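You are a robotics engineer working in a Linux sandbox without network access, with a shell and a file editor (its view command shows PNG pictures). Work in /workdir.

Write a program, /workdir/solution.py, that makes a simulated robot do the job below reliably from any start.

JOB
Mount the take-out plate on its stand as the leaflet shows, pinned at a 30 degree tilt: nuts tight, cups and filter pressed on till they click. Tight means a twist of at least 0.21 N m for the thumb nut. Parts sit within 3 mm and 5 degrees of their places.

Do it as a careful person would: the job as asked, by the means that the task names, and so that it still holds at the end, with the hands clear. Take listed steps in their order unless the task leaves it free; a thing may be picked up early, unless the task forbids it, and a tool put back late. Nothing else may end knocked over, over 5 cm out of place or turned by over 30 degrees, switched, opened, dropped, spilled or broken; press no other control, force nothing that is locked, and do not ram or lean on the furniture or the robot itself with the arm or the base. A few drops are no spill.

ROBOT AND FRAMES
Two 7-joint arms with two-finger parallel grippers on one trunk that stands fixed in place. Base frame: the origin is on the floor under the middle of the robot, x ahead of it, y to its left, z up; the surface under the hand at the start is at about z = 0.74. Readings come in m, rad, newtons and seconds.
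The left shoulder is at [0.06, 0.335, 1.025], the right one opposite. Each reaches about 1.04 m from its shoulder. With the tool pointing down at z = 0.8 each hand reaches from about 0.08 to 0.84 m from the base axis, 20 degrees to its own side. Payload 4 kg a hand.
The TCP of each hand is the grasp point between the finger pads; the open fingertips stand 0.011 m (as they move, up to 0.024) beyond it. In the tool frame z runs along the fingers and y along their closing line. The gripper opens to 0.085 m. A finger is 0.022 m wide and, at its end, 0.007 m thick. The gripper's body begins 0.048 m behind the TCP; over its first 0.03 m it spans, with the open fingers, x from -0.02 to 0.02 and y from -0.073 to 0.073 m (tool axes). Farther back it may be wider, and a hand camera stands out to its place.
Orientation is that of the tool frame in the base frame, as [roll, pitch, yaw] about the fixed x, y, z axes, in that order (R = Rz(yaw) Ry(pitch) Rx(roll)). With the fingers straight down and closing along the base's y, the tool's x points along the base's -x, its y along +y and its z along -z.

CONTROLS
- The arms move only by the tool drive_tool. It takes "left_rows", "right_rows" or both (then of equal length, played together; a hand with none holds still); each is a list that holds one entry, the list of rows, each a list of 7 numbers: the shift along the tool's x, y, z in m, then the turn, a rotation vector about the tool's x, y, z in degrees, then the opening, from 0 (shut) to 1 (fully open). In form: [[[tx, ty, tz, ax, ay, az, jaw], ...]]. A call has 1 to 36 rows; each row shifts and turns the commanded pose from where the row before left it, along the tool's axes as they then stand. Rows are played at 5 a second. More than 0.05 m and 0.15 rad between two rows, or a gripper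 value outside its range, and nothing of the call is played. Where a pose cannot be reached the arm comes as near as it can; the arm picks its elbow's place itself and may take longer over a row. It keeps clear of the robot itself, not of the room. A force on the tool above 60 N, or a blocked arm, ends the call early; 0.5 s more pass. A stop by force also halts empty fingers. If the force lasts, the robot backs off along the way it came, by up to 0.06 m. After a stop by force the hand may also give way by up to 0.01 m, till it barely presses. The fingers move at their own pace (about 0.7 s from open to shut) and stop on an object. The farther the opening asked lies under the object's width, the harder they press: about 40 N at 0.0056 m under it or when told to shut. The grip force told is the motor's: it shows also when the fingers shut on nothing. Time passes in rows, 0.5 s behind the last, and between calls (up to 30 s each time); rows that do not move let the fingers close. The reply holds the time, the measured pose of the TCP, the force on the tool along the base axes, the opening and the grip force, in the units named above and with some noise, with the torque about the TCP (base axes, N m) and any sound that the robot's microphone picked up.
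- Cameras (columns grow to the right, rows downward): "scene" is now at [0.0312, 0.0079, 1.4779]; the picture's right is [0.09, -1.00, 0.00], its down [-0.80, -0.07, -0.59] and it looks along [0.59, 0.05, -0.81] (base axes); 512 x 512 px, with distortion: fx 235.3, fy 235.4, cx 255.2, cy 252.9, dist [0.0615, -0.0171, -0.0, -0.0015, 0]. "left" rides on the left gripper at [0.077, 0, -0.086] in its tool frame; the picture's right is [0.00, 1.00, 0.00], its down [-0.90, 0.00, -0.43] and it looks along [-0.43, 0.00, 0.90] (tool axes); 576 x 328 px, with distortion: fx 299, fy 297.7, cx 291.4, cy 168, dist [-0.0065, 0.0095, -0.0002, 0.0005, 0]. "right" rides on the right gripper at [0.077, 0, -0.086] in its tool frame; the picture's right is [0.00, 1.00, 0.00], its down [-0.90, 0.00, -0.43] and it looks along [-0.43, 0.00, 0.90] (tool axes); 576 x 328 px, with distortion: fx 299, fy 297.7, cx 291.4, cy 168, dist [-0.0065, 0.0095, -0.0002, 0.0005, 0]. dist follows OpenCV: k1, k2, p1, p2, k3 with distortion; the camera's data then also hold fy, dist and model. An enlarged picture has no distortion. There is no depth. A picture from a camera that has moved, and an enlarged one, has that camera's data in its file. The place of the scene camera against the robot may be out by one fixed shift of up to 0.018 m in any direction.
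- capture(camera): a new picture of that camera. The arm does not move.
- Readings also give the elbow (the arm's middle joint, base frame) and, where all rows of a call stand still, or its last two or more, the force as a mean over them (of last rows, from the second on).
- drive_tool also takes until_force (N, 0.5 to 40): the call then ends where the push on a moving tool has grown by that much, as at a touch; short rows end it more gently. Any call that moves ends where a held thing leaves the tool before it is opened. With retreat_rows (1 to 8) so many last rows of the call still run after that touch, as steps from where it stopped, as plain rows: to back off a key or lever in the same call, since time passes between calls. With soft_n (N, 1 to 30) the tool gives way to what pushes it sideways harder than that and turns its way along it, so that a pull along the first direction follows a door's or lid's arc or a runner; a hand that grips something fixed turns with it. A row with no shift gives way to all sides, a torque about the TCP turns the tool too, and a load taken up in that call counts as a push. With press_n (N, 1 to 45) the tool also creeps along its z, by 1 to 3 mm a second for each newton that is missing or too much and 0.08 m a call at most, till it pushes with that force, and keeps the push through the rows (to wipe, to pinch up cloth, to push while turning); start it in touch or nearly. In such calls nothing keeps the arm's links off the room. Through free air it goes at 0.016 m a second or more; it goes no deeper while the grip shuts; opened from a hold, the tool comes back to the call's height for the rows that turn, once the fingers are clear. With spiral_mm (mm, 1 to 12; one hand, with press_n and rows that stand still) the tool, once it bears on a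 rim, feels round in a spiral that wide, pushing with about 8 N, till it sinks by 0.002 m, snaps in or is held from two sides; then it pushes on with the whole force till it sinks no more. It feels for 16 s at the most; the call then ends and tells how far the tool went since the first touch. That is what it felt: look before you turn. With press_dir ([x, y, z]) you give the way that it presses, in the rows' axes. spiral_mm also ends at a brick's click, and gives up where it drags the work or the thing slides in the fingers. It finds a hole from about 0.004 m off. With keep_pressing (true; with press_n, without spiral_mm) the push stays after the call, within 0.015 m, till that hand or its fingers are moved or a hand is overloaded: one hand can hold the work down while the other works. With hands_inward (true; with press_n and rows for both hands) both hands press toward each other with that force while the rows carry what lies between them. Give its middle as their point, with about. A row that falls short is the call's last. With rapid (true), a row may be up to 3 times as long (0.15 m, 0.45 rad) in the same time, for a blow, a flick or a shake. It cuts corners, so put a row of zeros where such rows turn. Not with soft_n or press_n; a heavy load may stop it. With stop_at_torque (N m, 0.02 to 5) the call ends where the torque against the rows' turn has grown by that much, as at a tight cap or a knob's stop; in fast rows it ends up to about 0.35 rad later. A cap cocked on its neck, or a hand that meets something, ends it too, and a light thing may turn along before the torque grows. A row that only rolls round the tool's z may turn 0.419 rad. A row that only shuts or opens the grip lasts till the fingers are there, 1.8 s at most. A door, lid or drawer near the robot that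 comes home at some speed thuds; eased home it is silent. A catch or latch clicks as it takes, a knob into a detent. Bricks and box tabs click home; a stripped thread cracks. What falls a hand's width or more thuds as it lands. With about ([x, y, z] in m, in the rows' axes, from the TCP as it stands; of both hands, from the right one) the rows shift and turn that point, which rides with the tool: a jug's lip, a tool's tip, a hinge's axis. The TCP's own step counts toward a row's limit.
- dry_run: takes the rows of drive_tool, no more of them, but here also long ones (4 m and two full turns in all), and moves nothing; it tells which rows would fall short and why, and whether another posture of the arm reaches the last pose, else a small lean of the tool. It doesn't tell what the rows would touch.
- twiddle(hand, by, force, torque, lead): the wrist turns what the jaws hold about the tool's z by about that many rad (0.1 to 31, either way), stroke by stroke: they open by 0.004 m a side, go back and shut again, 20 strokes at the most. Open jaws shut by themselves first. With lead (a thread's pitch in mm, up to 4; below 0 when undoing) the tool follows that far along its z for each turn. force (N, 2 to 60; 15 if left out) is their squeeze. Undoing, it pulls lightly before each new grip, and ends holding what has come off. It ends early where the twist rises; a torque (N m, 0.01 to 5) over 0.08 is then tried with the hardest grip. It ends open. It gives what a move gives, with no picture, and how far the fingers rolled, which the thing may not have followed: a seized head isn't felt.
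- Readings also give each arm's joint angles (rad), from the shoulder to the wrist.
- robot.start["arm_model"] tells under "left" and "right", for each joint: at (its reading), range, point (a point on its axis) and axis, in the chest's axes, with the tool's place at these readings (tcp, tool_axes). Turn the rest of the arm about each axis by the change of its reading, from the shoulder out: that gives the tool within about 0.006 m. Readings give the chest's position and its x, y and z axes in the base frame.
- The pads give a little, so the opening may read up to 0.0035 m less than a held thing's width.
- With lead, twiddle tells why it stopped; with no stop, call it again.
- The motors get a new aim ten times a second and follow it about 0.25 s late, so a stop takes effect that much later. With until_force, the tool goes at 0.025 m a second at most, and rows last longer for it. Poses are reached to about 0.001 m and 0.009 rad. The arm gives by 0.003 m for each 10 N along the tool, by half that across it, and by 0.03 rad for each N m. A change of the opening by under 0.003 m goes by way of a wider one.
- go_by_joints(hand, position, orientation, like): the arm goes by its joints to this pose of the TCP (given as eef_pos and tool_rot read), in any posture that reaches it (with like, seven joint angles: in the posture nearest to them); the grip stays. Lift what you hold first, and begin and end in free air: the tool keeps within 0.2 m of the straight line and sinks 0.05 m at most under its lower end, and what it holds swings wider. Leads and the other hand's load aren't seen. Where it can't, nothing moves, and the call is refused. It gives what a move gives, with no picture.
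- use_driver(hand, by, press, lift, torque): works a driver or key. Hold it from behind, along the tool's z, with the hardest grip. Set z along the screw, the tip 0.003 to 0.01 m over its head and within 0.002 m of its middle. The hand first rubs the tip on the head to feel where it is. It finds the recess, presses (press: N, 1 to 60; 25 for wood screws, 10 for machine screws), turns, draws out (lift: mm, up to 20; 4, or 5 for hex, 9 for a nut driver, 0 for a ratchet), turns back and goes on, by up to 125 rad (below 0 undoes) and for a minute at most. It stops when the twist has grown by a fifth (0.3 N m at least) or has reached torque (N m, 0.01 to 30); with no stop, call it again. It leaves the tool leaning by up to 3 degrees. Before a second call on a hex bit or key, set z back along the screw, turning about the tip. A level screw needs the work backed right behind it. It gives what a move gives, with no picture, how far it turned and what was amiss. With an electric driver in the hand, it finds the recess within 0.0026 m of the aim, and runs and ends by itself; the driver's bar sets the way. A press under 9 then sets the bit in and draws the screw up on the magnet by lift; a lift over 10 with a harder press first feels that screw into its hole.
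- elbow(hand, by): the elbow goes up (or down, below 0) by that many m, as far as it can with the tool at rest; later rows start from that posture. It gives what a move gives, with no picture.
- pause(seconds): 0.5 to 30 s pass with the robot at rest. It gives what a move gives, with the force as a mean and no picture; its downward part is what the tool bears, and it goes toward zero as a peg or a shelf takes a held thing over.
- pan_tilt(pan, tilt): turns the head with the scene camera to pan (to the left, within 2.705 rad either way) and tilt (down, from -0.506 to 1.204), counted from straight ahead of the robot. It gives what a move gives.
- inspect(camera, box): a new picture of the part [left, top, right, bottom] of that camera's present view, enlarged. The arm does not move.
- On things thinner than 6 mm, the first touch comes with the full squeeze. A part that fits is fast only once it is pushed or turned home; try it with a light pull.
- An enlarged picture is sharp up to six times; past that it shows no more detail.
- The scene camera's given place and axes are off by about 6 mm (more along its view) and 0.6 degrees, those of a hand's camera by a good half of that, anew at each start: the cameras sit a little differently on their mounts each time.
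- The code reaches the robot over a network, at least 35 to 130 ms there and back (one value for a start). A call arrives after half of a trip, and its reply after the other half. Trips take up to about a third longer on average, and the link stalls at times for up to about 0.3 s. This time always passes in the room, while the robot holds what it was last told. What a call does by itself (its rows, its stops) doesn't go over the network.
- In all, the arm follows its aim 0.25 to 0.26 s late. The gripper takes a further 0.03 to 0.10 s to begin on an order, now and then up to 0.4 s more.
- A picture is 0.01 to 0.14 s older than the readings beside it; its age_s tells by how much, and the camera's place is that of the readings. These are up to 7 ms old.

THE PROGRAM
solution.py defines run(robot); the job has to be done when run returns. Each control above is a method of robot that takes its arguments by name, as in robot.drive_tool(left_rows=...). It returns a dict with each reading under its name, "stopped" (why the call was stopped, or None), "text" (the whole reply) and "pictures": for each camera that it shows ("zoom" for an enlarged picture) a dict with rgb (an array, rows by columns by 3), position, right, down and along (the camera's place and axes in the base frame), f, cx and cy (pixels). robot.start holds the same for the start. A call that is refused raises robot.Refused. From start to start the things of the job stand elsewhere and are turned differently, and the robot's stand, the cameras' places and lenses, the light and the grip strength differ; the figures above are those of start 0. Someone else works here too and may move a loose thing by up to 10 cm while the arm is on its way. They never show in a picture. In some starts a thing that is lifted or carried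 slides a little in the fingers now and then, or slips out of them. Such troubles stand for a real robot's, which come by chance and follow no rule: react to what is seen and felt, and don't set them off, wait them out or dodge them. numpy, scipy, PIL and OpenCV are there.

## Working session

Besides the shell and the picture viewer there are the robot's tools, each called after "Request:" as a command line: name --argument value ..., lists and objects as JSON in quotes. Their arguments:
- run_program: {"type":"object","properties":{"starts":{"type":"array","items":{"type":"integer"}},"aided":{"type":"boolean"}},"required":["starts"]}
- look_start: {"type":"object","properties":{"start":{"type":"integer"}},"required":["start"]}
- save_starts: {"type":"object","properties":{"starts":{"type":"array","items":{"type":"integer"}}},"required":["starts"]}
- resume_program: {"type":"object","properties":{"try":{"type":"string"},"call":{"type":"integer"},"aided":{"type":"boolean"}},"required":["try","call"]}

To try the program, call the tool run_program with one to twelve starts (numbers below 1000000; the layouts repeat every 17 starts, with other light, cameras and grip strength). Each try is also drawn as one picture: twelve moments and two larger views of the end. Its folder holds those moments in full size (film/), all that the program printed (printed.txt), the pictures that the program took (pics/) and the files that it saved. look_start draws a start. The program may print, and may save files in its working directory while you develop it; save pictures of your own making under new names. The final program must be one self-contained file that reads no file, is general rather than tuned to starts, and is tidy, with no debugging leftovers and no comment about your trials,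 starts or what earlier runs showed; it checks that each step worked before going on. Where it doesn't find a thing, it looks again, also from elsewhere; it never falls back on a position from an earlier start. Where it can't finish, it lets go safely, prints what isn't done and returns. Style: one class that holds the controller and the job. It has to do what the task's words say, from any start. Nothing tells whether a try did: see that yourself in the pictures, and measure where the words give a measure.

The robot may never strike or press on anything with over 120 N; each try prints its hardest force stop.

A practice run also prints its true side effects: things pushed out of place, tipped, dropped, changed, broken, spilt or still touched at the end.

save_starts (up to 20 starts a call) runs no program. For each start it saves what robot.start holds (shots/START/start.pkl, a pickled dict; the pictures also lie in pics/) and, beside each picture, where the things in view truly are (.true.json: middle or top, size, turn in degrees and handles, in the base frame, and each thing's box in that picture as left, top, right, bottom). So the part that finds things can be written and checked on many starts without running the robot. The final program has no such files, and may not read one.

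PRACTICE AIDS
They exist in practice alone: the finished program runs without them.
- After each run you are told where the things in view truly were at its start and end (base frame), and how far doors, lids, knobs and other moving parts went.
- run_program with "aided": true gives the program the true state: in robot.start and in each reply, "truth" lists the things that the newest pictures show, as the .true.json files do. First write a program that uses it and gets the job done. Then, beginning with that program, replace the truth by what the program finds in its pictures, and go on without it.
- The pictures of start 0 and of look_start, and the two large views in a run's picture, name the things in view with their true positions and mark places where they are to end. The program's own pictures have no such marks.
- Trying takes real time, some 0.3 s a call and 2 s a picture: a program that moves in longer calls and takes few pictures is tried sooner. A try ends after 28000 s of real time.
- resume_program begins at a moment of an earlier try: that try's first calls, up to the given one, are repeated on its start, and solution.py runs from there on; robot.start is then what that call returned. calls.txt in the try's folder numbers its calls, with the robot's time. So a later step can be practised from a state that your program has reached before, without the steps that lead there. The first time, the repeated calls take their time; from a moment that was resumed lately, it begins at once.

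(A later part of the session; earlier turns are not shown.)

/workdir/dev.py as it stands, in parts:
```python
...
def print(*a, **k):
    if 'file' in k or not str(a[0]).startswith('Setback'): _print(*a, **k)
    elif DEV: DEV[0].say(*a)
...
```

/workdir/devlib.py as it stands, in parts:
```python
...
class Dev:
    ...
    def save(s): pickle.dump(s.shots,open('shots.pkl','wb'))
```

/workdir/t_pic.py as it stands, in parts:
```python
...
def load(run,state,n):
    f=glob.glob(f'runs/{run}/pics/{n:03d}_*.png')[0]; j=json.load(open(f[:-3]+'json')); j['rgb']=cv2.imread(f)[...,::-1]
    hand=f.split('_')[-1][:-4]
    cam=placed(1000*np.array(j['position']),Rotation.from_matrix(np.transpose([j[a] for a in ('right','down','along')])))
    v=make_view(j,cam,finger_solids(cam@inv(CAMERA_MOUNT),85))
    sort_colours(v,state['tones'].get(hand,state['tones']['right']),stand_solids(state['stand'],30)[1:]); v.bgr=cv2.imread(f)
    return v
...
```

```bash
cd /workdir && sed -n 1275,1704p solution.py
```

```text
                places.sort(key=lambda place: norm(place - self.tool()[:3, 3]))
                self.look(places.pop(0), 350, 10 + 20 * (self.attempt % 3))
            else:
                raise RuntimeError(f"no loose {kind.name} is to be seen")

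    def check_hold(self):
        """Looks at how the held part sits in the fingers now, and allows for it where it has slid."""
        kind, believed = self.held.kind, self.tool() @ self.held.pose
        view = self.zoom(kind, carry(believed, kind.length / 2 * UP))
        x, _, z = -(self.tool() + self.held.origin @ inv(self.held.pose))[Z, :3]
        pads = self.tool() @ shift(z=fingertip(self.gap()) - 4) @ turn(Y, np.degrees(np.arctan2(x, z)))
        pose, share = fit_held(view, kind, believed, pads)
        self.held.pose = inv(self.tool()) @ pose
        if share < 0.15 or angle_between(pose[:3, Z], believed[:3, Z]) > 25:
            raise RuntimeError(f"the {kind.name} sits askew in the fingers")

    def in_place(self, seat):
        """Whether a part is to be seen true on its seat, from where the hand is or else from two other sides."""
        kind, place, views = seat.kind, self.place_of(seat), []
        point = carry(place, kind.mark * UP)
        while len(views) < 3 and (not views or self.look(point, 205 + kind.radius / 2, 35, views)):
            views.append(view := self.zoom(kind, point))
            pose, share = fit_part([view], kind, place, (1, 1, 2, 2, 2, 0.3), (3, 2, 2, 1.5, 1, 1), self.fixtures(seat))
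            body = beyond_outline(view, kind, pose, 5) < 0
            coloured = np.sum(view.all_colours[kind.colour] * view.clear * body) / (np.sum(body) + 5)
            if share > 0.3 and coloured > 0.2 and apart(pose, place) < 4.5:
                *lean, spin = np.degrees(to_step(inv(place) @ pose)[3:])
                return abs(spin) < 0.4 and (norm(lean) < 3.7 or kind is PIN)
        return False

    # ------------------------------------------------------------ choosing how to hold a part

    def rate(self, hand, tools, ways, gap, solids, part=None, loaded=None):
        """Postures and costs for working at tool poses, coming and going along the ways; minds what lies round a part."""
        balls, costs = hand_balls(gap) * (1, 1, 1, 1.1), np.full(tools.shape[:-2], np.inf)
        angles = np.zeros(costs.shape + (7,))
        path = shift(*np.moveaxis(np.multiply.outer([0, 0.3, 1], np.broadcast_to(ways, costs.shape + (3,))), -1, 0)) @ tools
        slant = angle_between(tools[..., :3, Z], -UP)
        keep = (clearance(tools, balls, solids[:1]).min(-1) > 1.2) & (slant < STEEPEST)
        if keep.any():
            angles[keep], cost = self.effort(hand, tools[keep], None if loaded is None else (angles + loaded)[keep])
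            costs[keep] = 0.6 * cost + 0.3 * self.effort(hand, path[-1, keep], angles[keep])[1] + (slant[keep] / 60) ** 4
        keep = np.isfinite(costs)
        if keep.any():
            room = clearance(path[:, keep], balls, solids).min(0)
            costs[keep] += np.where(room.min(-1) > 1.2, np.maximum(6 + balls[:, 3] / 3 - room, 0).sum(-1) / 25, np.inf)
        if keep.any() and part:
            lifts = shift(*np.multiply.outer(np.linspace(0, 1, 6), ways[keep]).T)
            room = clearance(lifts, part_balls(part.kind, part.pose), self.fixtures()[1:]).min(-1)
            costs[keep] += np.where(room.min(1) > min(3, room[0, 0] - 1), 0, np.inf)
            costs[keep] += np.maximum(0, -clearance(path[:, keep], balls, self.litter(part.sighting.point)).min((0, 2))) / 2
            lowest = carry(path[:2, keep], balls[:, :3]) - balls[:, 3:] * UP
            costs[keep] += crowding(part.frames, lowest).mean(0) @ (0.4 + balls[:, 3] / 10)
        return angles, costs

    def choose(self, costs):
        """Takes the hand that has the cheapest of some options, and tells which option that is."""
        hand = min(costs, key=lambda hand: costs[hand].min() + (hand != self.hand))
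        if np.isinf(costs[hand].min()):
            raise RuntimeError("no hand gets there")
        self.use(hand)
        return costs[hand].argmin()

    def best_carry(self, hand, part, grips, goal):
        """The cheapest way for a hand to take a part with one of the grips to one of a goal's poses."""
        kind, upright = part.kind, abs(part.pose[Z, Z]) > 0.7
        spins = turn(Z, np.arange(0, 360, 15 if upright and kind is not PLATE else 180))
        tools = part.pose @ spins @ grips.poses[:, None]
        pegged = part.pose[Z, Z] > 0.7 and (kind is DOWEL or abs(part.pose[Z, 3] - SUPPORTS[1]) < 1)
        ways = np.broadcast_to(lifting(part.pose[:3, Z] if pegged else -tools[..., :3, Z]), tools.shape[:2] + (3,))
        angles, taking = self.rate(hand, tools, ways, grips.width + 10, self.solids(), part)
        taking += grips.costs[:, None]
        order = np.argsort(taking.min(1))
        chosen = order[:max(np.isfinite(taking).any(1).sum(), 1)]
        if not goal.final:
            suits = workable(stances(kind) @ grips.poses[chosen, None], grips.width)
            chosen = chosen[np.unique(np.c_[grips.leans[chosen], suits], axis=0, return_index=True)[1]]
        totals = taking[chosen].min(1)[:, None] + goal.costs + 0.5 * (hand != self.hand)
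        totals += self.rate(hand, goal.poses @ grips.poses[chosen, None], goal.way, grips.width + 6, self.solids(),
                            loaded=angles[chosen, taking[chosen].argmin(1), None])[1]
        k, target = np.unravel_index(totals.argmin(), totals.shape)
        best = chosen[k], taking[chosen[k]].argmin()
        return SimpleNamespace(cost=totals.min(), hand=hand, pose=part.pose @ spins[best[1]], grip=grips.poses[best[0]],
                               width=grips.width, way=ways[best], goal=goal, target=goal.poses[target])

    def seating(self, seat):
        """The goal of a part's seat, at every spin that fits."""
        poses = self.place_of(seat) @ turn(Z, np.arange(0, 360, 180 if seat.kind is PLATE else 15))
        return SimpleNamespace(poses=poses, costs=np.zeros(len(poses)), way=(seat.stroke + 45) * poses[0, :3, Z], final=True)

    def resting(self, seat, near):
        """The goal of a bare spot of the table where a seat's part is easy to take again, best standing."""
        kind, cells = seat.kind, CELLS[::3, ::3].reshape(-1, 3)

        def rates(tools):
            ways = lifting(-tools[..., :3, Z])
            return np.array([self.rate(hand, tools, ways, kind.width + 10, self.solids())[1] for hand in self.mounts])

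        elbow_room = 10 * cv2.distanceTransform(np.pad(self.bare, 1), cv2.DIST_L2, 5)[1:-1:3, 1:-1:3].ravel()
        points, elbow_room = carry(self.stand, cells[elbow_room > 35]), elbow_room[elbow_room > 35]
        spots = shift(*points.T)[:, None] @ turn(Z, np.arange(0, 360, 30))
        tools = spots[:, ::2, None] @ shift(z=10) @ turn(Y, [180, 225]) @ shift(z=-25)
        costs = rates(tools).clip(0, 9).mean(2).sum(2).min(0)
        costs += (norm(points - near, axis=1) + norm(points - self.stand[:3, 3], axis=1)) / 400
        costs += np.maximum(0, 80 - elbow_room) / 15
        best = np.argsort(costs)[:15]
        poses = spots[best, :, None] @ stances(kind)
        costs = costs[best, None, None] + angle_between(poses[..., :3, Z], self.place_of(seat)[:3, Z]) / 30
        costs += (np.inf if kind is PIN else 2, 9, 9, 16, 16, 36)
        standing, lying = np.split(rates(poses[:, :, :3, None] @ righting_holds(kind)), [1], axis=3)
        righting = lying if kind is PIN else lying + standing.min((1, 2), keepdims=True)
        costs[..., 1:5] += righting.min((0, 3, 4), initial=18)[..., None]
        return SimpleNamespace(poses=poses.reshape(-1, 4, 4), costs=costs.ravel(), way=LIFT * UP, final=False)

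    def plan(self, part, seat):
        """How to take a part to its seat or else, where it lies badly for that, to a better spot."""
        kind, plans = part.kind, []
        stages = [(holds(kind, kind.leans[:2]), True, 4.5)]
        stages += [(holds(kind, kind.leans[2:]), True, 11)] if kind.leans[2:] else []
        stages += [(holds(kind, range(0, 166, 15)), False, 29)] if kind is not PLATE else []
        stages += [(holds(kind, range(90, 166, 15), shank=True), False, 29)] if kind in (PIN, DOWEL, CUP) else []
        stages += [(end_holds(kind), False, 0)] if kind is not PLATE else []
        for grips, direct, fair in stages:
            goal = self.seating(seat) if direct else self.resting(seat, part.pose[:3, 3])
            plans += [self.best_carry(hand, part, grips, goal) for hand in self.mounts]
            plan = min(plans, key=lambda plan: plan.cost)
            if plan.cost < fair + self.attempt / 2:
                break
        if kind is PLATE and plan.grip[Y, 3]:
            # Held off its middle the plate slides out when tilted, so it is only shifted to where the fingers have room.
            plan.goal.final, plan.target = False, plan.pose @ shift(y=plan.grip[Y, 3])
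        return plan

    # ------------------------------------------------------------ handling parts

    def grip(self, tool, way, width):
        """Goes in gently to a tool pose, and shuts the fingers on something that wide."""
        self.way_out = way
        self.slide(shift(*way / 2) @ tool, 15)
        if self.slide(tool, 4, until_force=6):
            raise RuntimeError("the fingers met something on their way")
        self.open_to(0)
        if abs(self.gap() - width) > 3:
            raise RuntimeError("the fingers did not close on the part")

    def pick(self, part, plan):
        """Makes sure that the part still lies there, and lifts it."""
        kind = part.kind
        self.use(plan.hand)
        self.open_to(plan.width + 10)
        self.hover(plan.pose @ plan.grip, plan.way)
        view = self.zoom(kind, carry(plan.pose, kind.length / 2 * UP))
        pose = settle([view], kind, plan.pose, self.fixtures(), rise=0.02, rock=0.05)[0]
        if credit([view], kind, pose, self.fixtures()) < kind.credible - 0.1 or apart(pose, plan.pose) > 6:
            raise RuntimeError(f"the {kind.name} is no longer where it was")
        self.grip(pose @ plan.grip, plan.way, plan.width)
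        grip = plan.grip @ shift(*to_step(inv(pose @ plan.grip) @ self.tool())[:3] * (1, 0, 1))
        self.held = SimpleNamespace(kind=kind, pose=inv(grip), origin=pose)
        self.sightings = [sighting for sighting in self.sightings if sighting is not part.sighting]
        self.slide(shift(*plan.way) @ self.aim, 12)
        self.way_out = None

    def let_go(self):
        self.held = None
        if self.opening == 0:
            self.open_to(self.gap() + 6)
        self.back_off()

    def put_down(self, target):
        """Lowers the held part till it touches, and leaves it there."""
        kind = self.held.kind
        self.hover(target @ inv(self.held.pose), LIFT * UP)
        with contextlib.suppress(RuntimeError):
            self.check_hold()
        self.slide(shift(z=LIFT / 2) @ target @ inv(self.held.pose), 5, until_force=4)
        self.lower()
        self.sighting(kind, carry(target, kind.mark * UP)).trust = 99

    def lower(self):
        self.way_out = LIFT * UP
        self.slide(shift(z=TABLE - self.aim[Z, 3]) @ self.aim, 1.5, until_force=4)
        self.let_go()

    def set_aside(self):
        """Puts the plate back where it lay, or any other held part on a bare spot."""
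        kind, target = self.held.kind, self.held.origin
        if kind is not PLATE:
            goal = self.resting(next(seat for seat in SEATS if seat.kind is kind), self.tool()[:3, 3])
            tools = goal.poses @ inv(self.held.pose)
            costs = goal.costs + self.rate(self.hand, tools, goal.way, self.gap() + 6, self.solids(-10), loaded=self.angles())[1]
            target = goal.poses[costs.argmin()]
        self.put_down(target)

    def rake(self, part):
        """Pushes a part that no hand can take toward more room, with the shut fingertips."""
        kind, middle = part.kind, carry(part.pose, part.kind.length / 2 * UP)
        heading, azimuth, slope, spin, aside = grid(*[range(0, 360, 45)] * 2, range(0, 61, 15), range(0, 360, 90), (-7, 0, 7)).T
        tracks = shift(*middle[:2] - self.stand[:2, 3], underside(kind, part.pose) + 4 - TABLE) @ self.stand @ turn(Z, heading)
        tips = shift(np.array([[-20], [15], [50]]) - kind.length / 2, aside, 11 * np.sin(np.radians(slope)))
        strokes = tracks @ tips @ turn(Z, azimuth) @ turn(Y, 180 - slope) @ turn(Z, spin) @ shift(z=-fingertip(0))
        ways, ends = lifting(-strokes[..., :3, Z]), carry(tracks, (50, 0, 2))
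        room = np.maximum(distance(np.array([ends, ends + CLUTTER * UP]), self.fixtures()), 1)
        extra = abs(aside) / 2 + slope / 15 + (300 / room).sum(0)
        extra += 10 * crowding(part.frames, np.array([ends, carry(strokes[0], fingertip(0) * UP)])).sum(0)
        extra += 99 * (carry(inv(self.stand), ends)[:, X] < CELLS[4, 0, X])
        best = self.choose({hand: self.rate(hand, strokes, ways, 0, self.solids())[1].sum(0) + extra for hand in self.mounts})
        self.open_to(0)
        self.hover(strokes[0, best], ways[0, best])
        self.way_out = ways[0, best]
        if not self.slide(strokes[0, best], 4, until_force=6):
            self.slide(strokes[-1, best], 4, until_force=6)
            self.sighting(kind, ends[best]).trust = 99

    def push(self, axis, force, **options):
        direction = [float(v) for v in -axis @ self.tool()[:3, :3]]
        self.drive(np.zeros((8, 6)), press_n=force, press_dir=direction, **options)

    def insert(self, seat, target, way):
        """Brings the held part home on its seat, feeling for the way in where it lands on a rim."""
        kind, axis = seat.kind, target[:3, Z]
        self.hover(target @ inv(self.held.pose), way)
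        if kind is NUT:
            self.bend_wrist()
        self.check_hold()
        home = target @ inv(self.held.pose)

        def proud():
            return (self.tool() - home)[:3, 3] @ axis

        def seated(slack=7.5):
            return self.clicked if kind in (FILTER, CUP) else proud() < (THREAD + 2.5 if kind is NUT else slack)

        self.way_out, self.clicked = way, False
        if not self.slide(shift(*(seat.stroke + 12) * axis) @ home, 5, until_force=5):
            self.slide(shift(*-5 * axis) @ home, 2, until_force=5)
        if proud() > seat.stroke + 7:
            raise RuntimeError(f"something is in the way of the {seat.name}")
        if not seated(slack=2.5) and proud() < seat.stroke - 3:
            self.push(axis, 12)
        if not seated():
            self.push(axis, 12, spiral_mm=4)
        if not seated() and kind in (FILTER, CUP):
            self.push(axis, 20)
        if not seated():
            raise RuntimeError(f"the {seat.name} did not go home")
        if kind is NUT and proud() < THREAD / 3:
            raise RuntimeError(f"the {seat.name} does not meet the thread")
        if kind is NUT:
            self.tighten(target)
        self.done.append(seat)
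        self.let_go()

    def tighten(self, place):
        """Runs the nut down its stud till the wrist twice feels it tight; takes it off again where that fails.

        Weak fingers ratchet over the knurl, so the twist asked for eases in the end, but stays above the job's.
        """
        rolls, whole = [], 2 * np.pi * THREAD / PITCH

        def resists(twist):
            stopped = self.command("twiddle", hand=self.hand, by=7, force=20, torque=twist, lead=PITCH)
            rolls.append(float(re.search(r"fingers rolled: (\S+)", self.state["text"])[1]))
            self.centre_on(place @ shift(z=THREAD * max(0, 1 - sum(rolls) / whole)))
            return "torque" in (stopped or "")

        if not any(resists(twist) and resists(TWISTS[-1]) for twist in TWISTS) or sum(rolls) < 0.7 * whole:
            for _ in range(4):
                if self.command("twiddle", hand=self.hand, by=-15, force=40, lead=-PITCH):
                    break
            self.open_to(0)
            raise RuntimeError("the thumb nut does not run down tight")

    def centre_on(self, nut):
        """Sets the open fingers truly round a nut; from above where they have strayed or the wrist has straightened."""
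        self.aim, self.opening = self.tool(), max(self.gap(), 1)
        local = inv(nut) @ self.aim
        spin = np.degrees(np.arctan2(local[Y, X], local[X, X]))
        tool = nut @ shift(z=fingertip(NUT.width) + 6) @ turn(Z, spin) @ turn(X, 180)
        if abs(self.angles()[5]) < WRIST_BEND or norm(local[:2, 3]) > 4 or self.gap() < NUT.width + 4:
            self.follow(spaced([self.aim, *shift(*self.way_out) @ [self.aim, tool]], 15, 0.1))
            self.open_to(NUT.width + 14)
            self.bend_wrist()
        self.slide(tool, 4, until_force=6)

    # ------------------------------------------------------------ the leaflet's steps

    def measure_tilt(self):
        views = []
        for _ in range(3):
            if view := self.look(carry(cradle_on(self.stand, self.tilt) @ LEVER, 120 * UP), 220, 45, views):
                views.append(view)
        tilt, share = spot_tilt(views, self.stand)
        if share < 0.25:
            raise RuntimeError("the cradle's tilt cannot be made out")
        self.tilt = tilt

    def tilt_cradle(self):
        """Swings the lever till the cradle stands at its angle."""
        if self.attempt:
            self.measure_tilt()
        spin, lean = grid(range(0, 360, 30), (-30, 0, 30)).T
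        grips = LEVER @ shift(z=92) @ turn(Z, spin) @ turn(Y, 180 - lean) @ shift(z=-fingertip(KNOB_WIDTH))
        arcs = cradle_on(self.stand, np.linspace(self.tilt, TILT, 16))[:, None] @ grips
        ends, solids = arcs[[0, -1]], self.room() + stand_solids(self.stand, TILT)[:-1]
        arc = arcs[:, self.choose({hand: self.rate(hand, ends, -70 * ends[..., :3, Z], 45, solids)[1].sum(0) + abs(lean) / 30
                                   for hand in self.mounts})]
        self.open_to(45)
        self.hover(arc[0], -70 * arc[0, :3, Z])
        self.grip(arc[0], -70 * arc[0, :3, Z], KNOB_WIDTH)
        self.follow(arc[1:], until_force=25)
        self.tilt, self.way_out = TILT, -70 * self.tool()[:3, Z]
        self.let_go()
        self.measure_tilt()
        if abs(self.tilt - TILT) > 2:
            raise RuntimeError(f"the cradle stands at {self.tilt:.0f} degrees")
        self.tilt = TILT

    def mount(self, seat):
        """Fetches a part for a seat, setting it down on the way where it needs another grip."""
        slipped_here = self.attempt and seat not in self.done and norm((self.tool() - self.place_of(seat))[:3, 3]) < 160
        if slipped_here and seat.kind in (PLATE, DOWEL) and self.in_place(seat):
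            self.done.append(seat)
        for _ in range(4):
            if seat in self.done:
                break
            part = self.find(seat.kind)
            plan = self.plans[seat.name] = self.plan(part, seat)
            if np.isinf(plan.cost):
                part.sighting.failures += 1
                self.rake(part)
                continue
            self.pick(part, plan)
            if plan.goal.final:
                self.insert(seat, plan.target, plan.goal.way)
            else:
                self.put_down(plan.target)
        if seat not in self.done:
            raise RuntimeError(f"the {seat.name} needs ever new grips")
        if not self.in_place(seat):
            if seat.kind is not NUT:
                self.take_again(seat)
            raise RuntimeError(f"the {seat.name} does not sit true")

    def take_again(self, seat):
        """Grips a badly seated part as it was fitted, to take it off; for the plate the grip alone may square it."""
        plan = self.plans[seat.name]
        self.use(plan.hand)
        self.open_to(plan.width + 6)
        self.hover(plan.target @ plan.grip, plan.goal.way)
        if seat.kind is not PLATE or self.attempt % 2:
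            self.done.remove(seat)
        self.grip(plan.target @ plan.grip, plan.goal.way, plan.width)
        if seat not in self.done:
            self.held = SimpleNamespace(kind=seat.kind, pose=inv(plan.grip), origin=plan.pose)

    def press_home(self, seat, force):
        """Pushes the pin or a dowel fully in with the shut fingertips, and feels that its head ends where it should."""
        place = self.place_of(seat)
        spin, lean = grid(range(0, 360, 15), (0, -60, -45, 45, 60)).T
        tools = place @ shift(z=seat.kind.length) @ turn(Z, spin) @ turn(Y, 180 - lean)
        tools = tools @ shift(-11 * np.sign(lean), 0, -fingertip(0))
        way, solids = 50 * place[:3, Z], self.room() + self.fixtures(seat)
        tool = tools[self.choose({hand: self.rate(hand, tools, way, 0, solids)[1] + 2 * (lean != 0) for hand in self.mounts})]
        self.open_to(0)
        self.hover(tool, way)
        self.way_out = way
        self.slide(shift(*way / 4) @ tool, 4, until_force=10)
        touched = self.slide(shift(*-way / 2) @ tool, 1, until_force=force + 4 * self.attempt)
        proud = (self.tool() - tool)[:3, 3] @ place[:3, Z]
        self.back_off()
        if not touched or not -4 < proud < 2:
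            raise RuntimeError(f"the {seat.name} is not fully home")

    def step_back(self):
        self.look(carry(cradle_on(self.stand, TILT), (0, -20, 20)), 260, 30)

    def recover(self):
        """Backs off, and puts down what the hand still holds or notes where it was lost."""
        if self.held and self.opening == 0 and self.gap() > 3:
            self.back_off()
            self.set_aside()
        elif self.held:
            self.sighting(self.held.kind, np.r_[self.tool()[:2, 3], TABLE + 15]).trust = 99
        self.let_go()

    def persist(self, step, *arguments):
        """Tries a step till it works, in ever bolder ways and then once more from the start."""
        for count in range(TRIES):
            self.attempt = count % 6 + count // 6
            try:
                self.recover()
                return step(*arguments)
            except SETBACKS as setback:
                print(f"Setback: {setback}.")
                if count == TRIES - 1:
                    raise

    def work(self):
        """Does the leaflet's steps, and then goes over them again to see that everything still sits."""
        self.persist(self.find_stand)
        for hand in reversed(HANDS):
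            self.persist(self.calibrate, hand)
        self.persist(self.tilt_cradle)
        for seat in SEATS:
            self.persist(self.mount, seat)
            if seat.kind in (PIN, DOWEL):
                self.persist(self.press_home, seat, 8 if seat.kind is PIN else 16)
        self.persist(self.press_home, SEATS[0], 8)
        self.persist(self.step_back)
        for seat in SEATS[2:]:
            self.persist(self.mount, seat)

    def run(self):
        try:
            self.work()
            outcome = "The plate is mounted."
        except SETBACKS as setback:
            missing = ", ".join(seat.name for seat in SEATS if seat not in self.done)
            outcome = f"The job is not done: {setback}. Parts not fitted: {missing or 'none'}."
        with contextlib.suppress(*SETBACKS):
            self.recover()
        with contextlib.suppress(*SETBACKS):
            if self.held:
                self.lower()
            self.persist(self.park)
        print(outcome)


def run(robot):
    Job(robot).run()
```

```bash
cd /workdir; ls v | tr '\n' ' ' | cut -c1-3000; ls runs | head -8
```

```text
a.png b.png c.png look.png zoom.png 
002_start1
003_start0
004_start0
005_start0
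006_start0
007_start0
008_start0
009_start0
```

```bash
cd /workdir && ls runs/002_start1/pics runs/003_start0/pics runs/004_start0/pics | grep -v json | tr '\n' ' '; python - <<'E'
import glob
from PIL import Image, ImageDraw
fs=sorted(glob.glob('runs/00[2345]_*/pics/*.png'))
print(len(fs))
fs=fs[:80]
M=Image.new('RGB',(1600,120*((len(fs)+9)//10)))
for k,f in enumerate(fs):
    im=Image.open(f).convert('RGB'); im.thumbnail((160,120))
    ImageDraw.Draw(im).text((2,2),f[5:8]+' '+f.split('/')[-1][:3],fill='red')
    M.paste(im,(k%10*160,k//10*120))
M.save('v/early.png')
E
```

```text
runs/002_start1/pics: 000_left.png 000_right.png 000_scene.png  runs/003_start0/pics: 000_left.png 000_right.png 000_scene.png 004_scene.png 005_zoom.png 006_zoom.png 007_zoom.png 008_zoom.png 009_zoom.png 010_zoom.png 011_zoom.png 012_zoom.png 013_zoom.png 014_zoom.png  runs/004_start0/pics: 000_left.png 000_right.png 000_scene.png 004_right.png 006_right.png 008_right.png 011_right.png 013_right.png 015_right.png 018_right.png 019_zoom.png 021_right.png 022_zoom.png 026_zoom.png 028_zoom.png 031_zoom.png 033_zoom.png 036_zoom.png 038_zoom.png 041_zoom.png 043_zoom.png 047_left.png 050_left.png 051_zoom.png 053_left.png 056_left.png 057_zoom.png 059_left.png 060_zoom.png 064_left.png 068_left.png 070_left.png 072_left.png 075_left.png 66
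```

View /workdir/v/early.png

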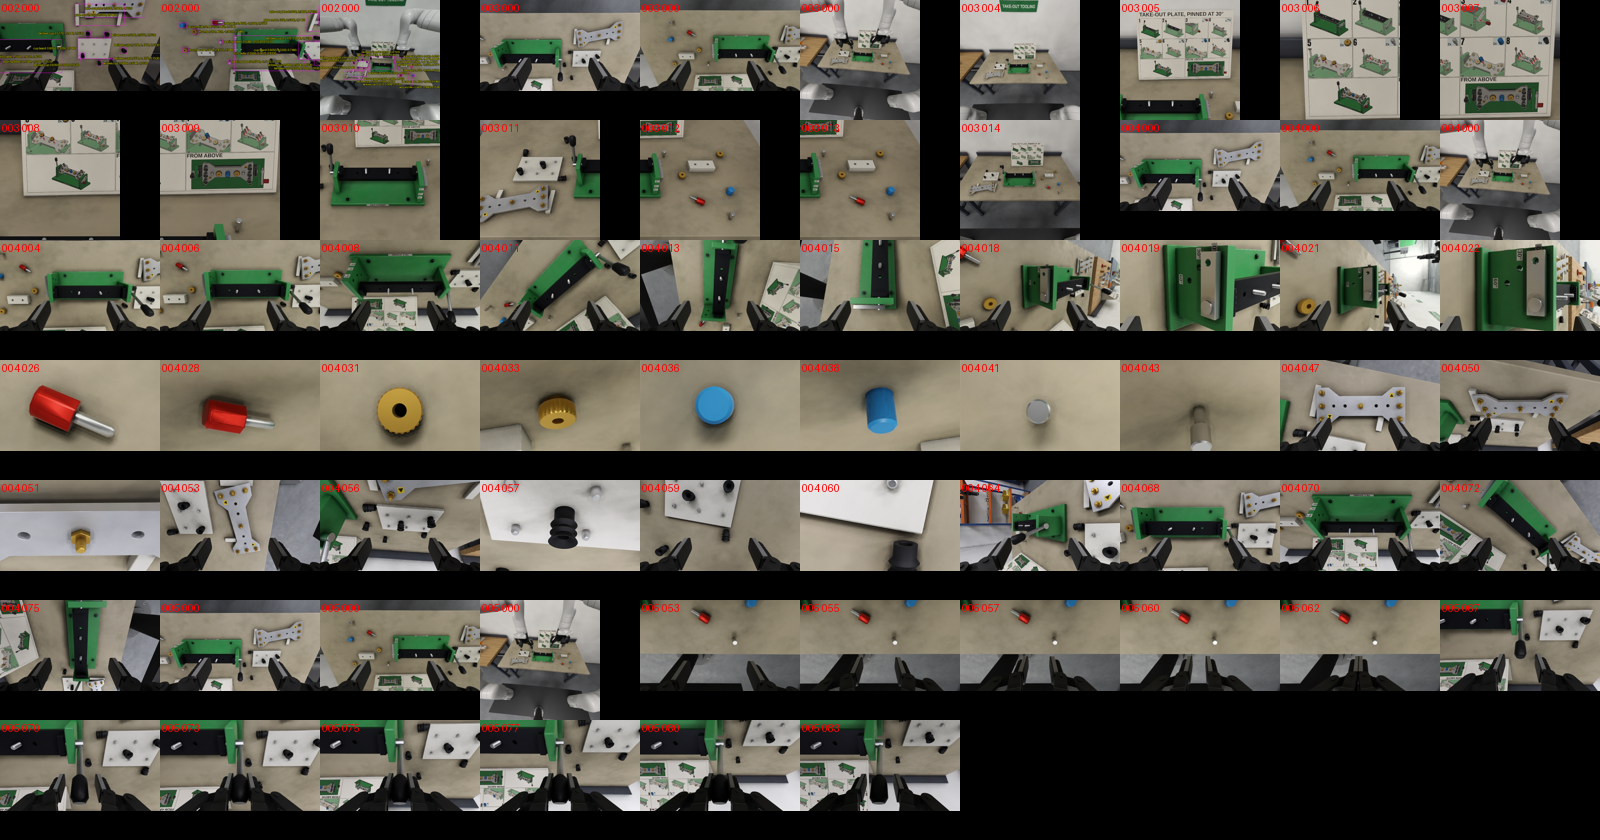

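```bash
cd /workdir && python - <<'E'
from PIL import Image
M=Image.new('RGB',(1500,1250))
M.paste(Image.open('runs/003_start0/pics/005_zoom.png').convert('RGB').resize((750,750),Image.LANCZOS),(0,0))
M.paste(Image.open('runs/003_start0/pics/009_zoom.png').convert('RGB').resize((750,750),Image.LANCZOS),(750,0))
M.paste(Image.open('runs/004_start0/pics/047_left.png').convert('RGB').resize((878,500),Image.LANCZOS),(0,750))
M.save('v/leafcheck.png')
E
```

```text
(no output)
```

View /workdir/v/leafcheck.png

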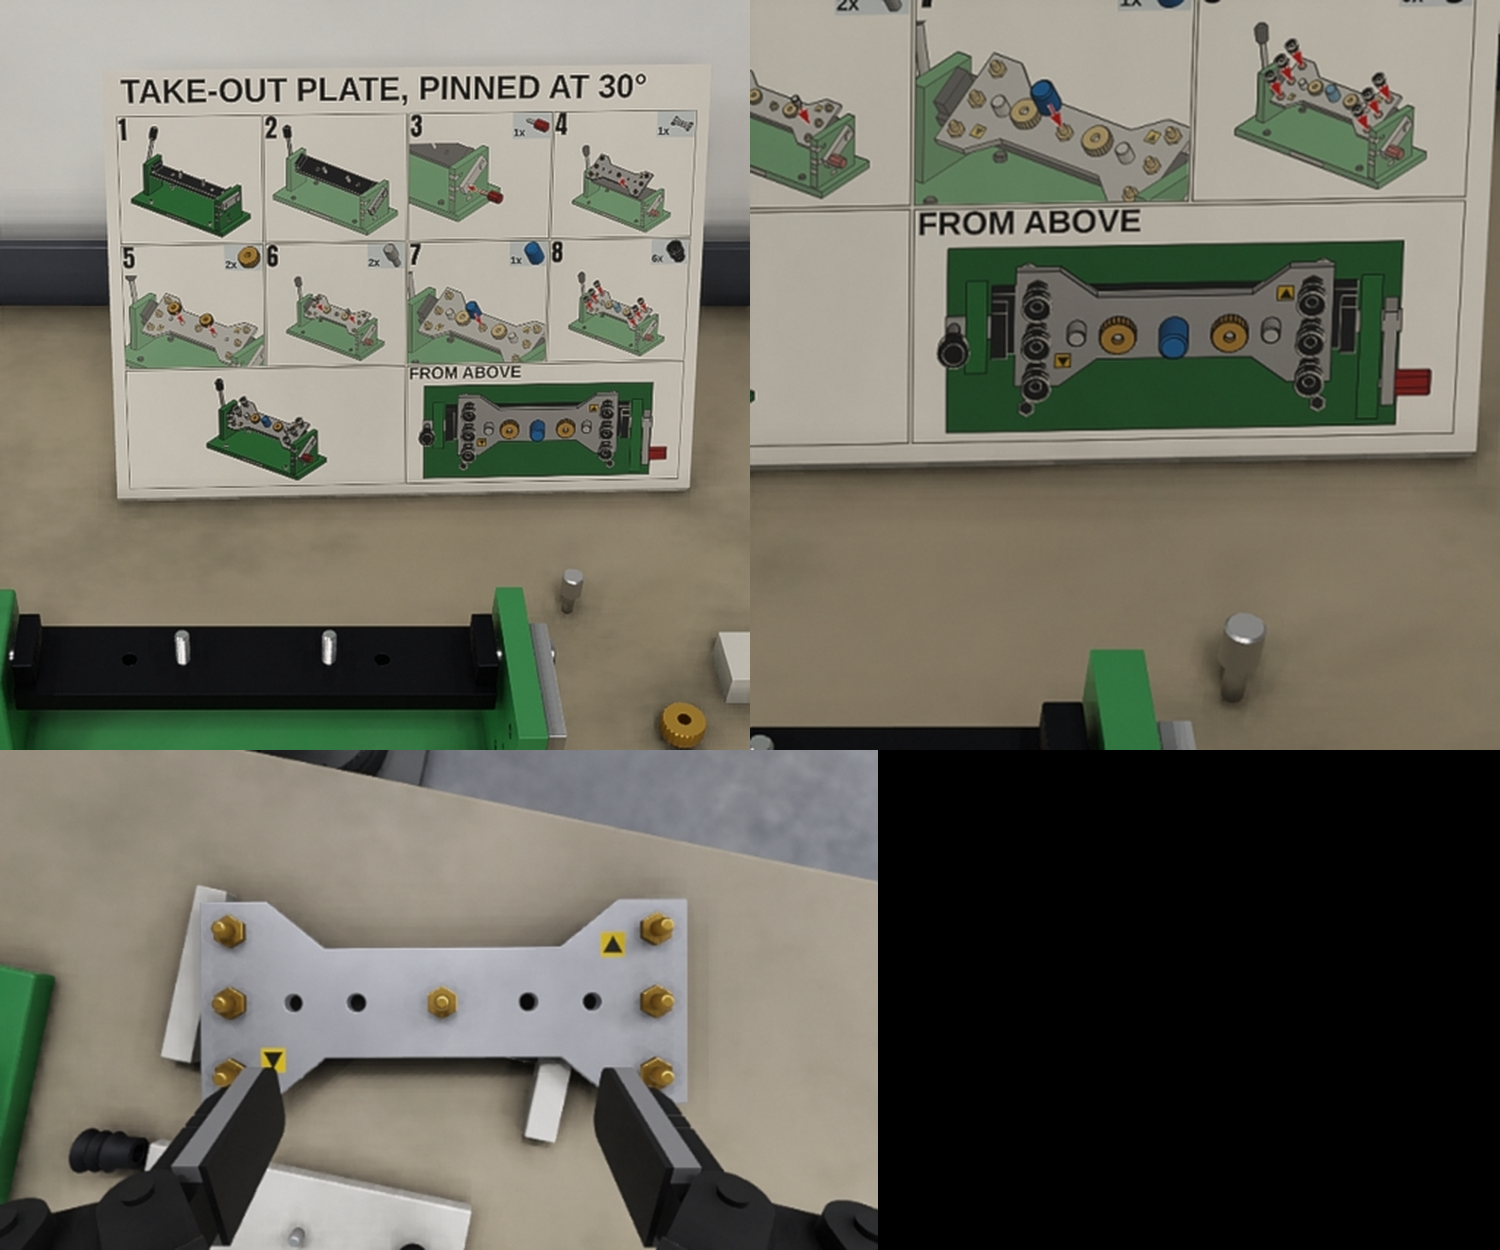

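```bash
cd /workdir && grep -n "^TWISTS\|^TRIES\|^SEATS" -A1 solution.py | cut -c1-200; tail -45 runs/041_start312/calls.txt | awk '{printf "%s:%s ",$1,$4}'; echo; ls runs/041_start312/pics | grep png | tail -22 | tr '\n' ' '; cmp solution.py runs/041_start323/solution.py && echo same-file
```

```text
268:TWISTS = (0.3,) * 8 + (0.28, 0.27, 0.26, 0.25, 0.24, 0.24)
269-LEAFLET_LEAN = turn(Y, 28)
--
320:SEATS = ([make_seat(PIN, shift(-55, -143, 4) @ turn(X, 90), 25, "index pin"), make_seat(PLATE, np.eye(4), 21, "plate")]
321-         + [make_seat(NUT, shift(0, 42 * y, 8), 13, f"{side} thumb nut") for side, y in SIDES]
--
873:TRIES = 12
874-SETBACKS = (RuntimeError, ValueError, cv2.error)
377:drive_tool 378:capture 379:inspect 380:go_by_joints 381:capture 382:inspect 383:drive_tool 384:go_by_joints 385:inspect 386:drive_tool 387:drive_tool 388:drive_tool 389:drive_tool 390:drive_tool 391:drive_tool 392:inspect 393:drive_tool 394:drive_tool 395:drive_tool 396:drive_tool 397:drive_tool 398:inspect 399:go_by_joints 400:go_by_joints 401:drive_tool 402:go_by_joints 403:drive_tool 404:drive_tool 405:drive_tool 406:drive_tool 407:go_by_joints 408:drive_tool 409:capture 410:inspect 411:inspect 412:inspect 413:inspect 414:inspect 415:inspect 416:inspect 417:inspect 418:inspect 419:inspect 420:inspect 421:go_by_joints 
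409_zoom.png 417_zoom.png 423_zoom.png 428_left.png 429_zoom.png 431_left.png 432_zoom.png 435_zoom.png 443_zoom.png 449_zoom.png 460_right.png 461_zoom.png 462_zoom.png 463_zoom.png 464_zoom.png 465_zoom.png 466_zoom.png 467_zoom.png 468_zoom.png 469_zoom.png 470_zoom.png 471_zoom.png same-file
```

```bash
cd /workdir && sed -n 316,326p solution.py | cut -c1-160 && python - <<'E'
import glob, json, numpy as np
from PIL import Image, ImageDraw
# for each try: the latest close-up aimed at the left dowel's place, with that place marked
left={312:(.498,.073),313:(.598,.173),314:(.398,.073),315:(.598,.173),316:(.598,.073),317:(.598,.073),318:(.548,.123),319:(.581,-.407),320:(.513,.475),321:(.598,.073),322:(.598,.073),323:(.598,.073)}
M=Image.new('RGB',(1600,3*227))
for k,(s,xy) in enumerate(left.items()):
    p=np.array([*xy,.845]); fs=sorted(glob.glob(f'runs/041_start{s}/pics/*_zoom.png'))
    best=None
    for f in fs[-24:]:
        c=json.load(open(f[:-3]+'json')); c=c.get('camera',c) if isinstance(c.get('camera'),dict) else c
        d=p-np.array(c['position']); z=d@c['along']
        u=c['cx']+c['f']*(d@c['right'])/z; v=c['cy']+c['f']*(d@c['down'])/z
        e=np.hypot(u-288,v-163)
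        if z>0 and e<90: best=(f,u,v)
    f,u,v=best; print(s,f[-12:],'last',fs[-1][-12:])
    im=Image.open(f).convert('RGB'); D=ImageDraw.Draw(im); D.ellipse((u-70,v-70,u+70,v+70),outline='red'); D.text((4,4),str(s),fill='yellow')
    M.paste(im.resize((400,227)),(k%4*400,k//4*227))
M.save('v/dowels041.png')
E
```

```text
SIDES = (("left", 1), ("right", -1))
PLATE_PLAY = 0.5
SEATS = ([make_seat(PIN, shift(-55, -143, 4) @ turn(X, 90), 25, "index pin"), make_seat(PLATE, np.eye(4), 21, "plate")]
         + [make_seat(NUT, shift(0, 42 * y, 8), 13, f"{side} thumb nut") for side, y in SIDES]
         + [make_seat(DOWEL, shift(0, 73 * y, -10), 18, f"{side} dowel") for side, y in SIDES]
         + [make_seat(FILTER, shift(-PLATE_PLAY, 0, 12), 10, "filter")]
         + [make_seat(CUP, shift(x - PLATE_PLAY, 103 * y, 12), 10, f"{row} {side} cup")
            for side, y in SIDES for row, x in (("middle", 0), ("front", -35), ("rear", 35))])
KINDS = (PIN, PLATE, NUT, DOWEL, FILTER, CUP)
312 465_zoom.png last 471_zoom.png
313 618_zoom.png last 624_zoom.png
314 483_zoom.png last 491_zoom.png
315 487_zoom.png last 532_zoom.png
316 476_zoom.png last 481_zoom.png
317 620_zoom.png last 628_zoom.png
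318 471_zoom.png last 479_zoom.png
319 535_zoom.png last 549_zoom.png
320 574_zoom.png last 582_zoom.png
321 463_zoom.png last 469_zoom.png
322 489_zoom.png last 497_zoom.png
323 506_zoom.png last 511_zoom.png
```

View /workdir/v/dowels041.png

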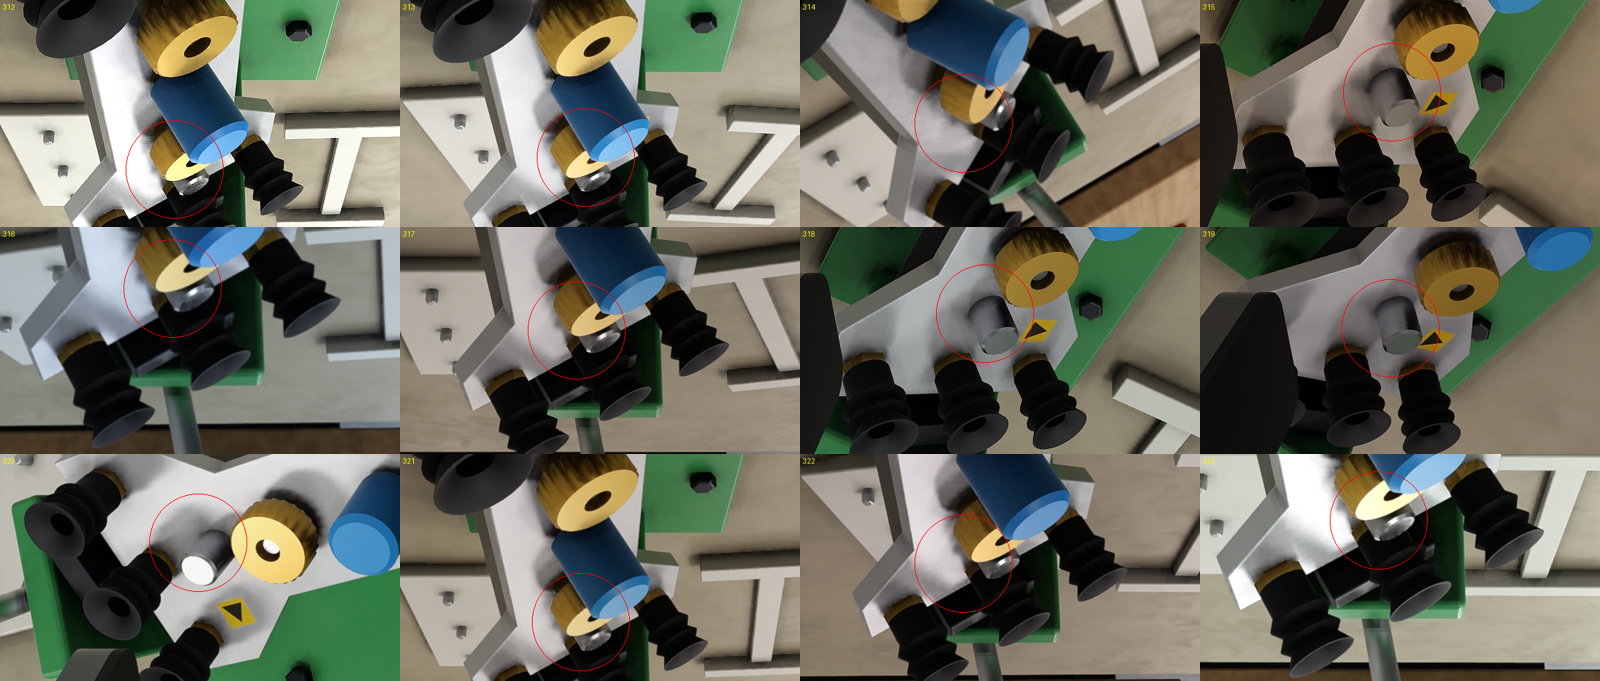

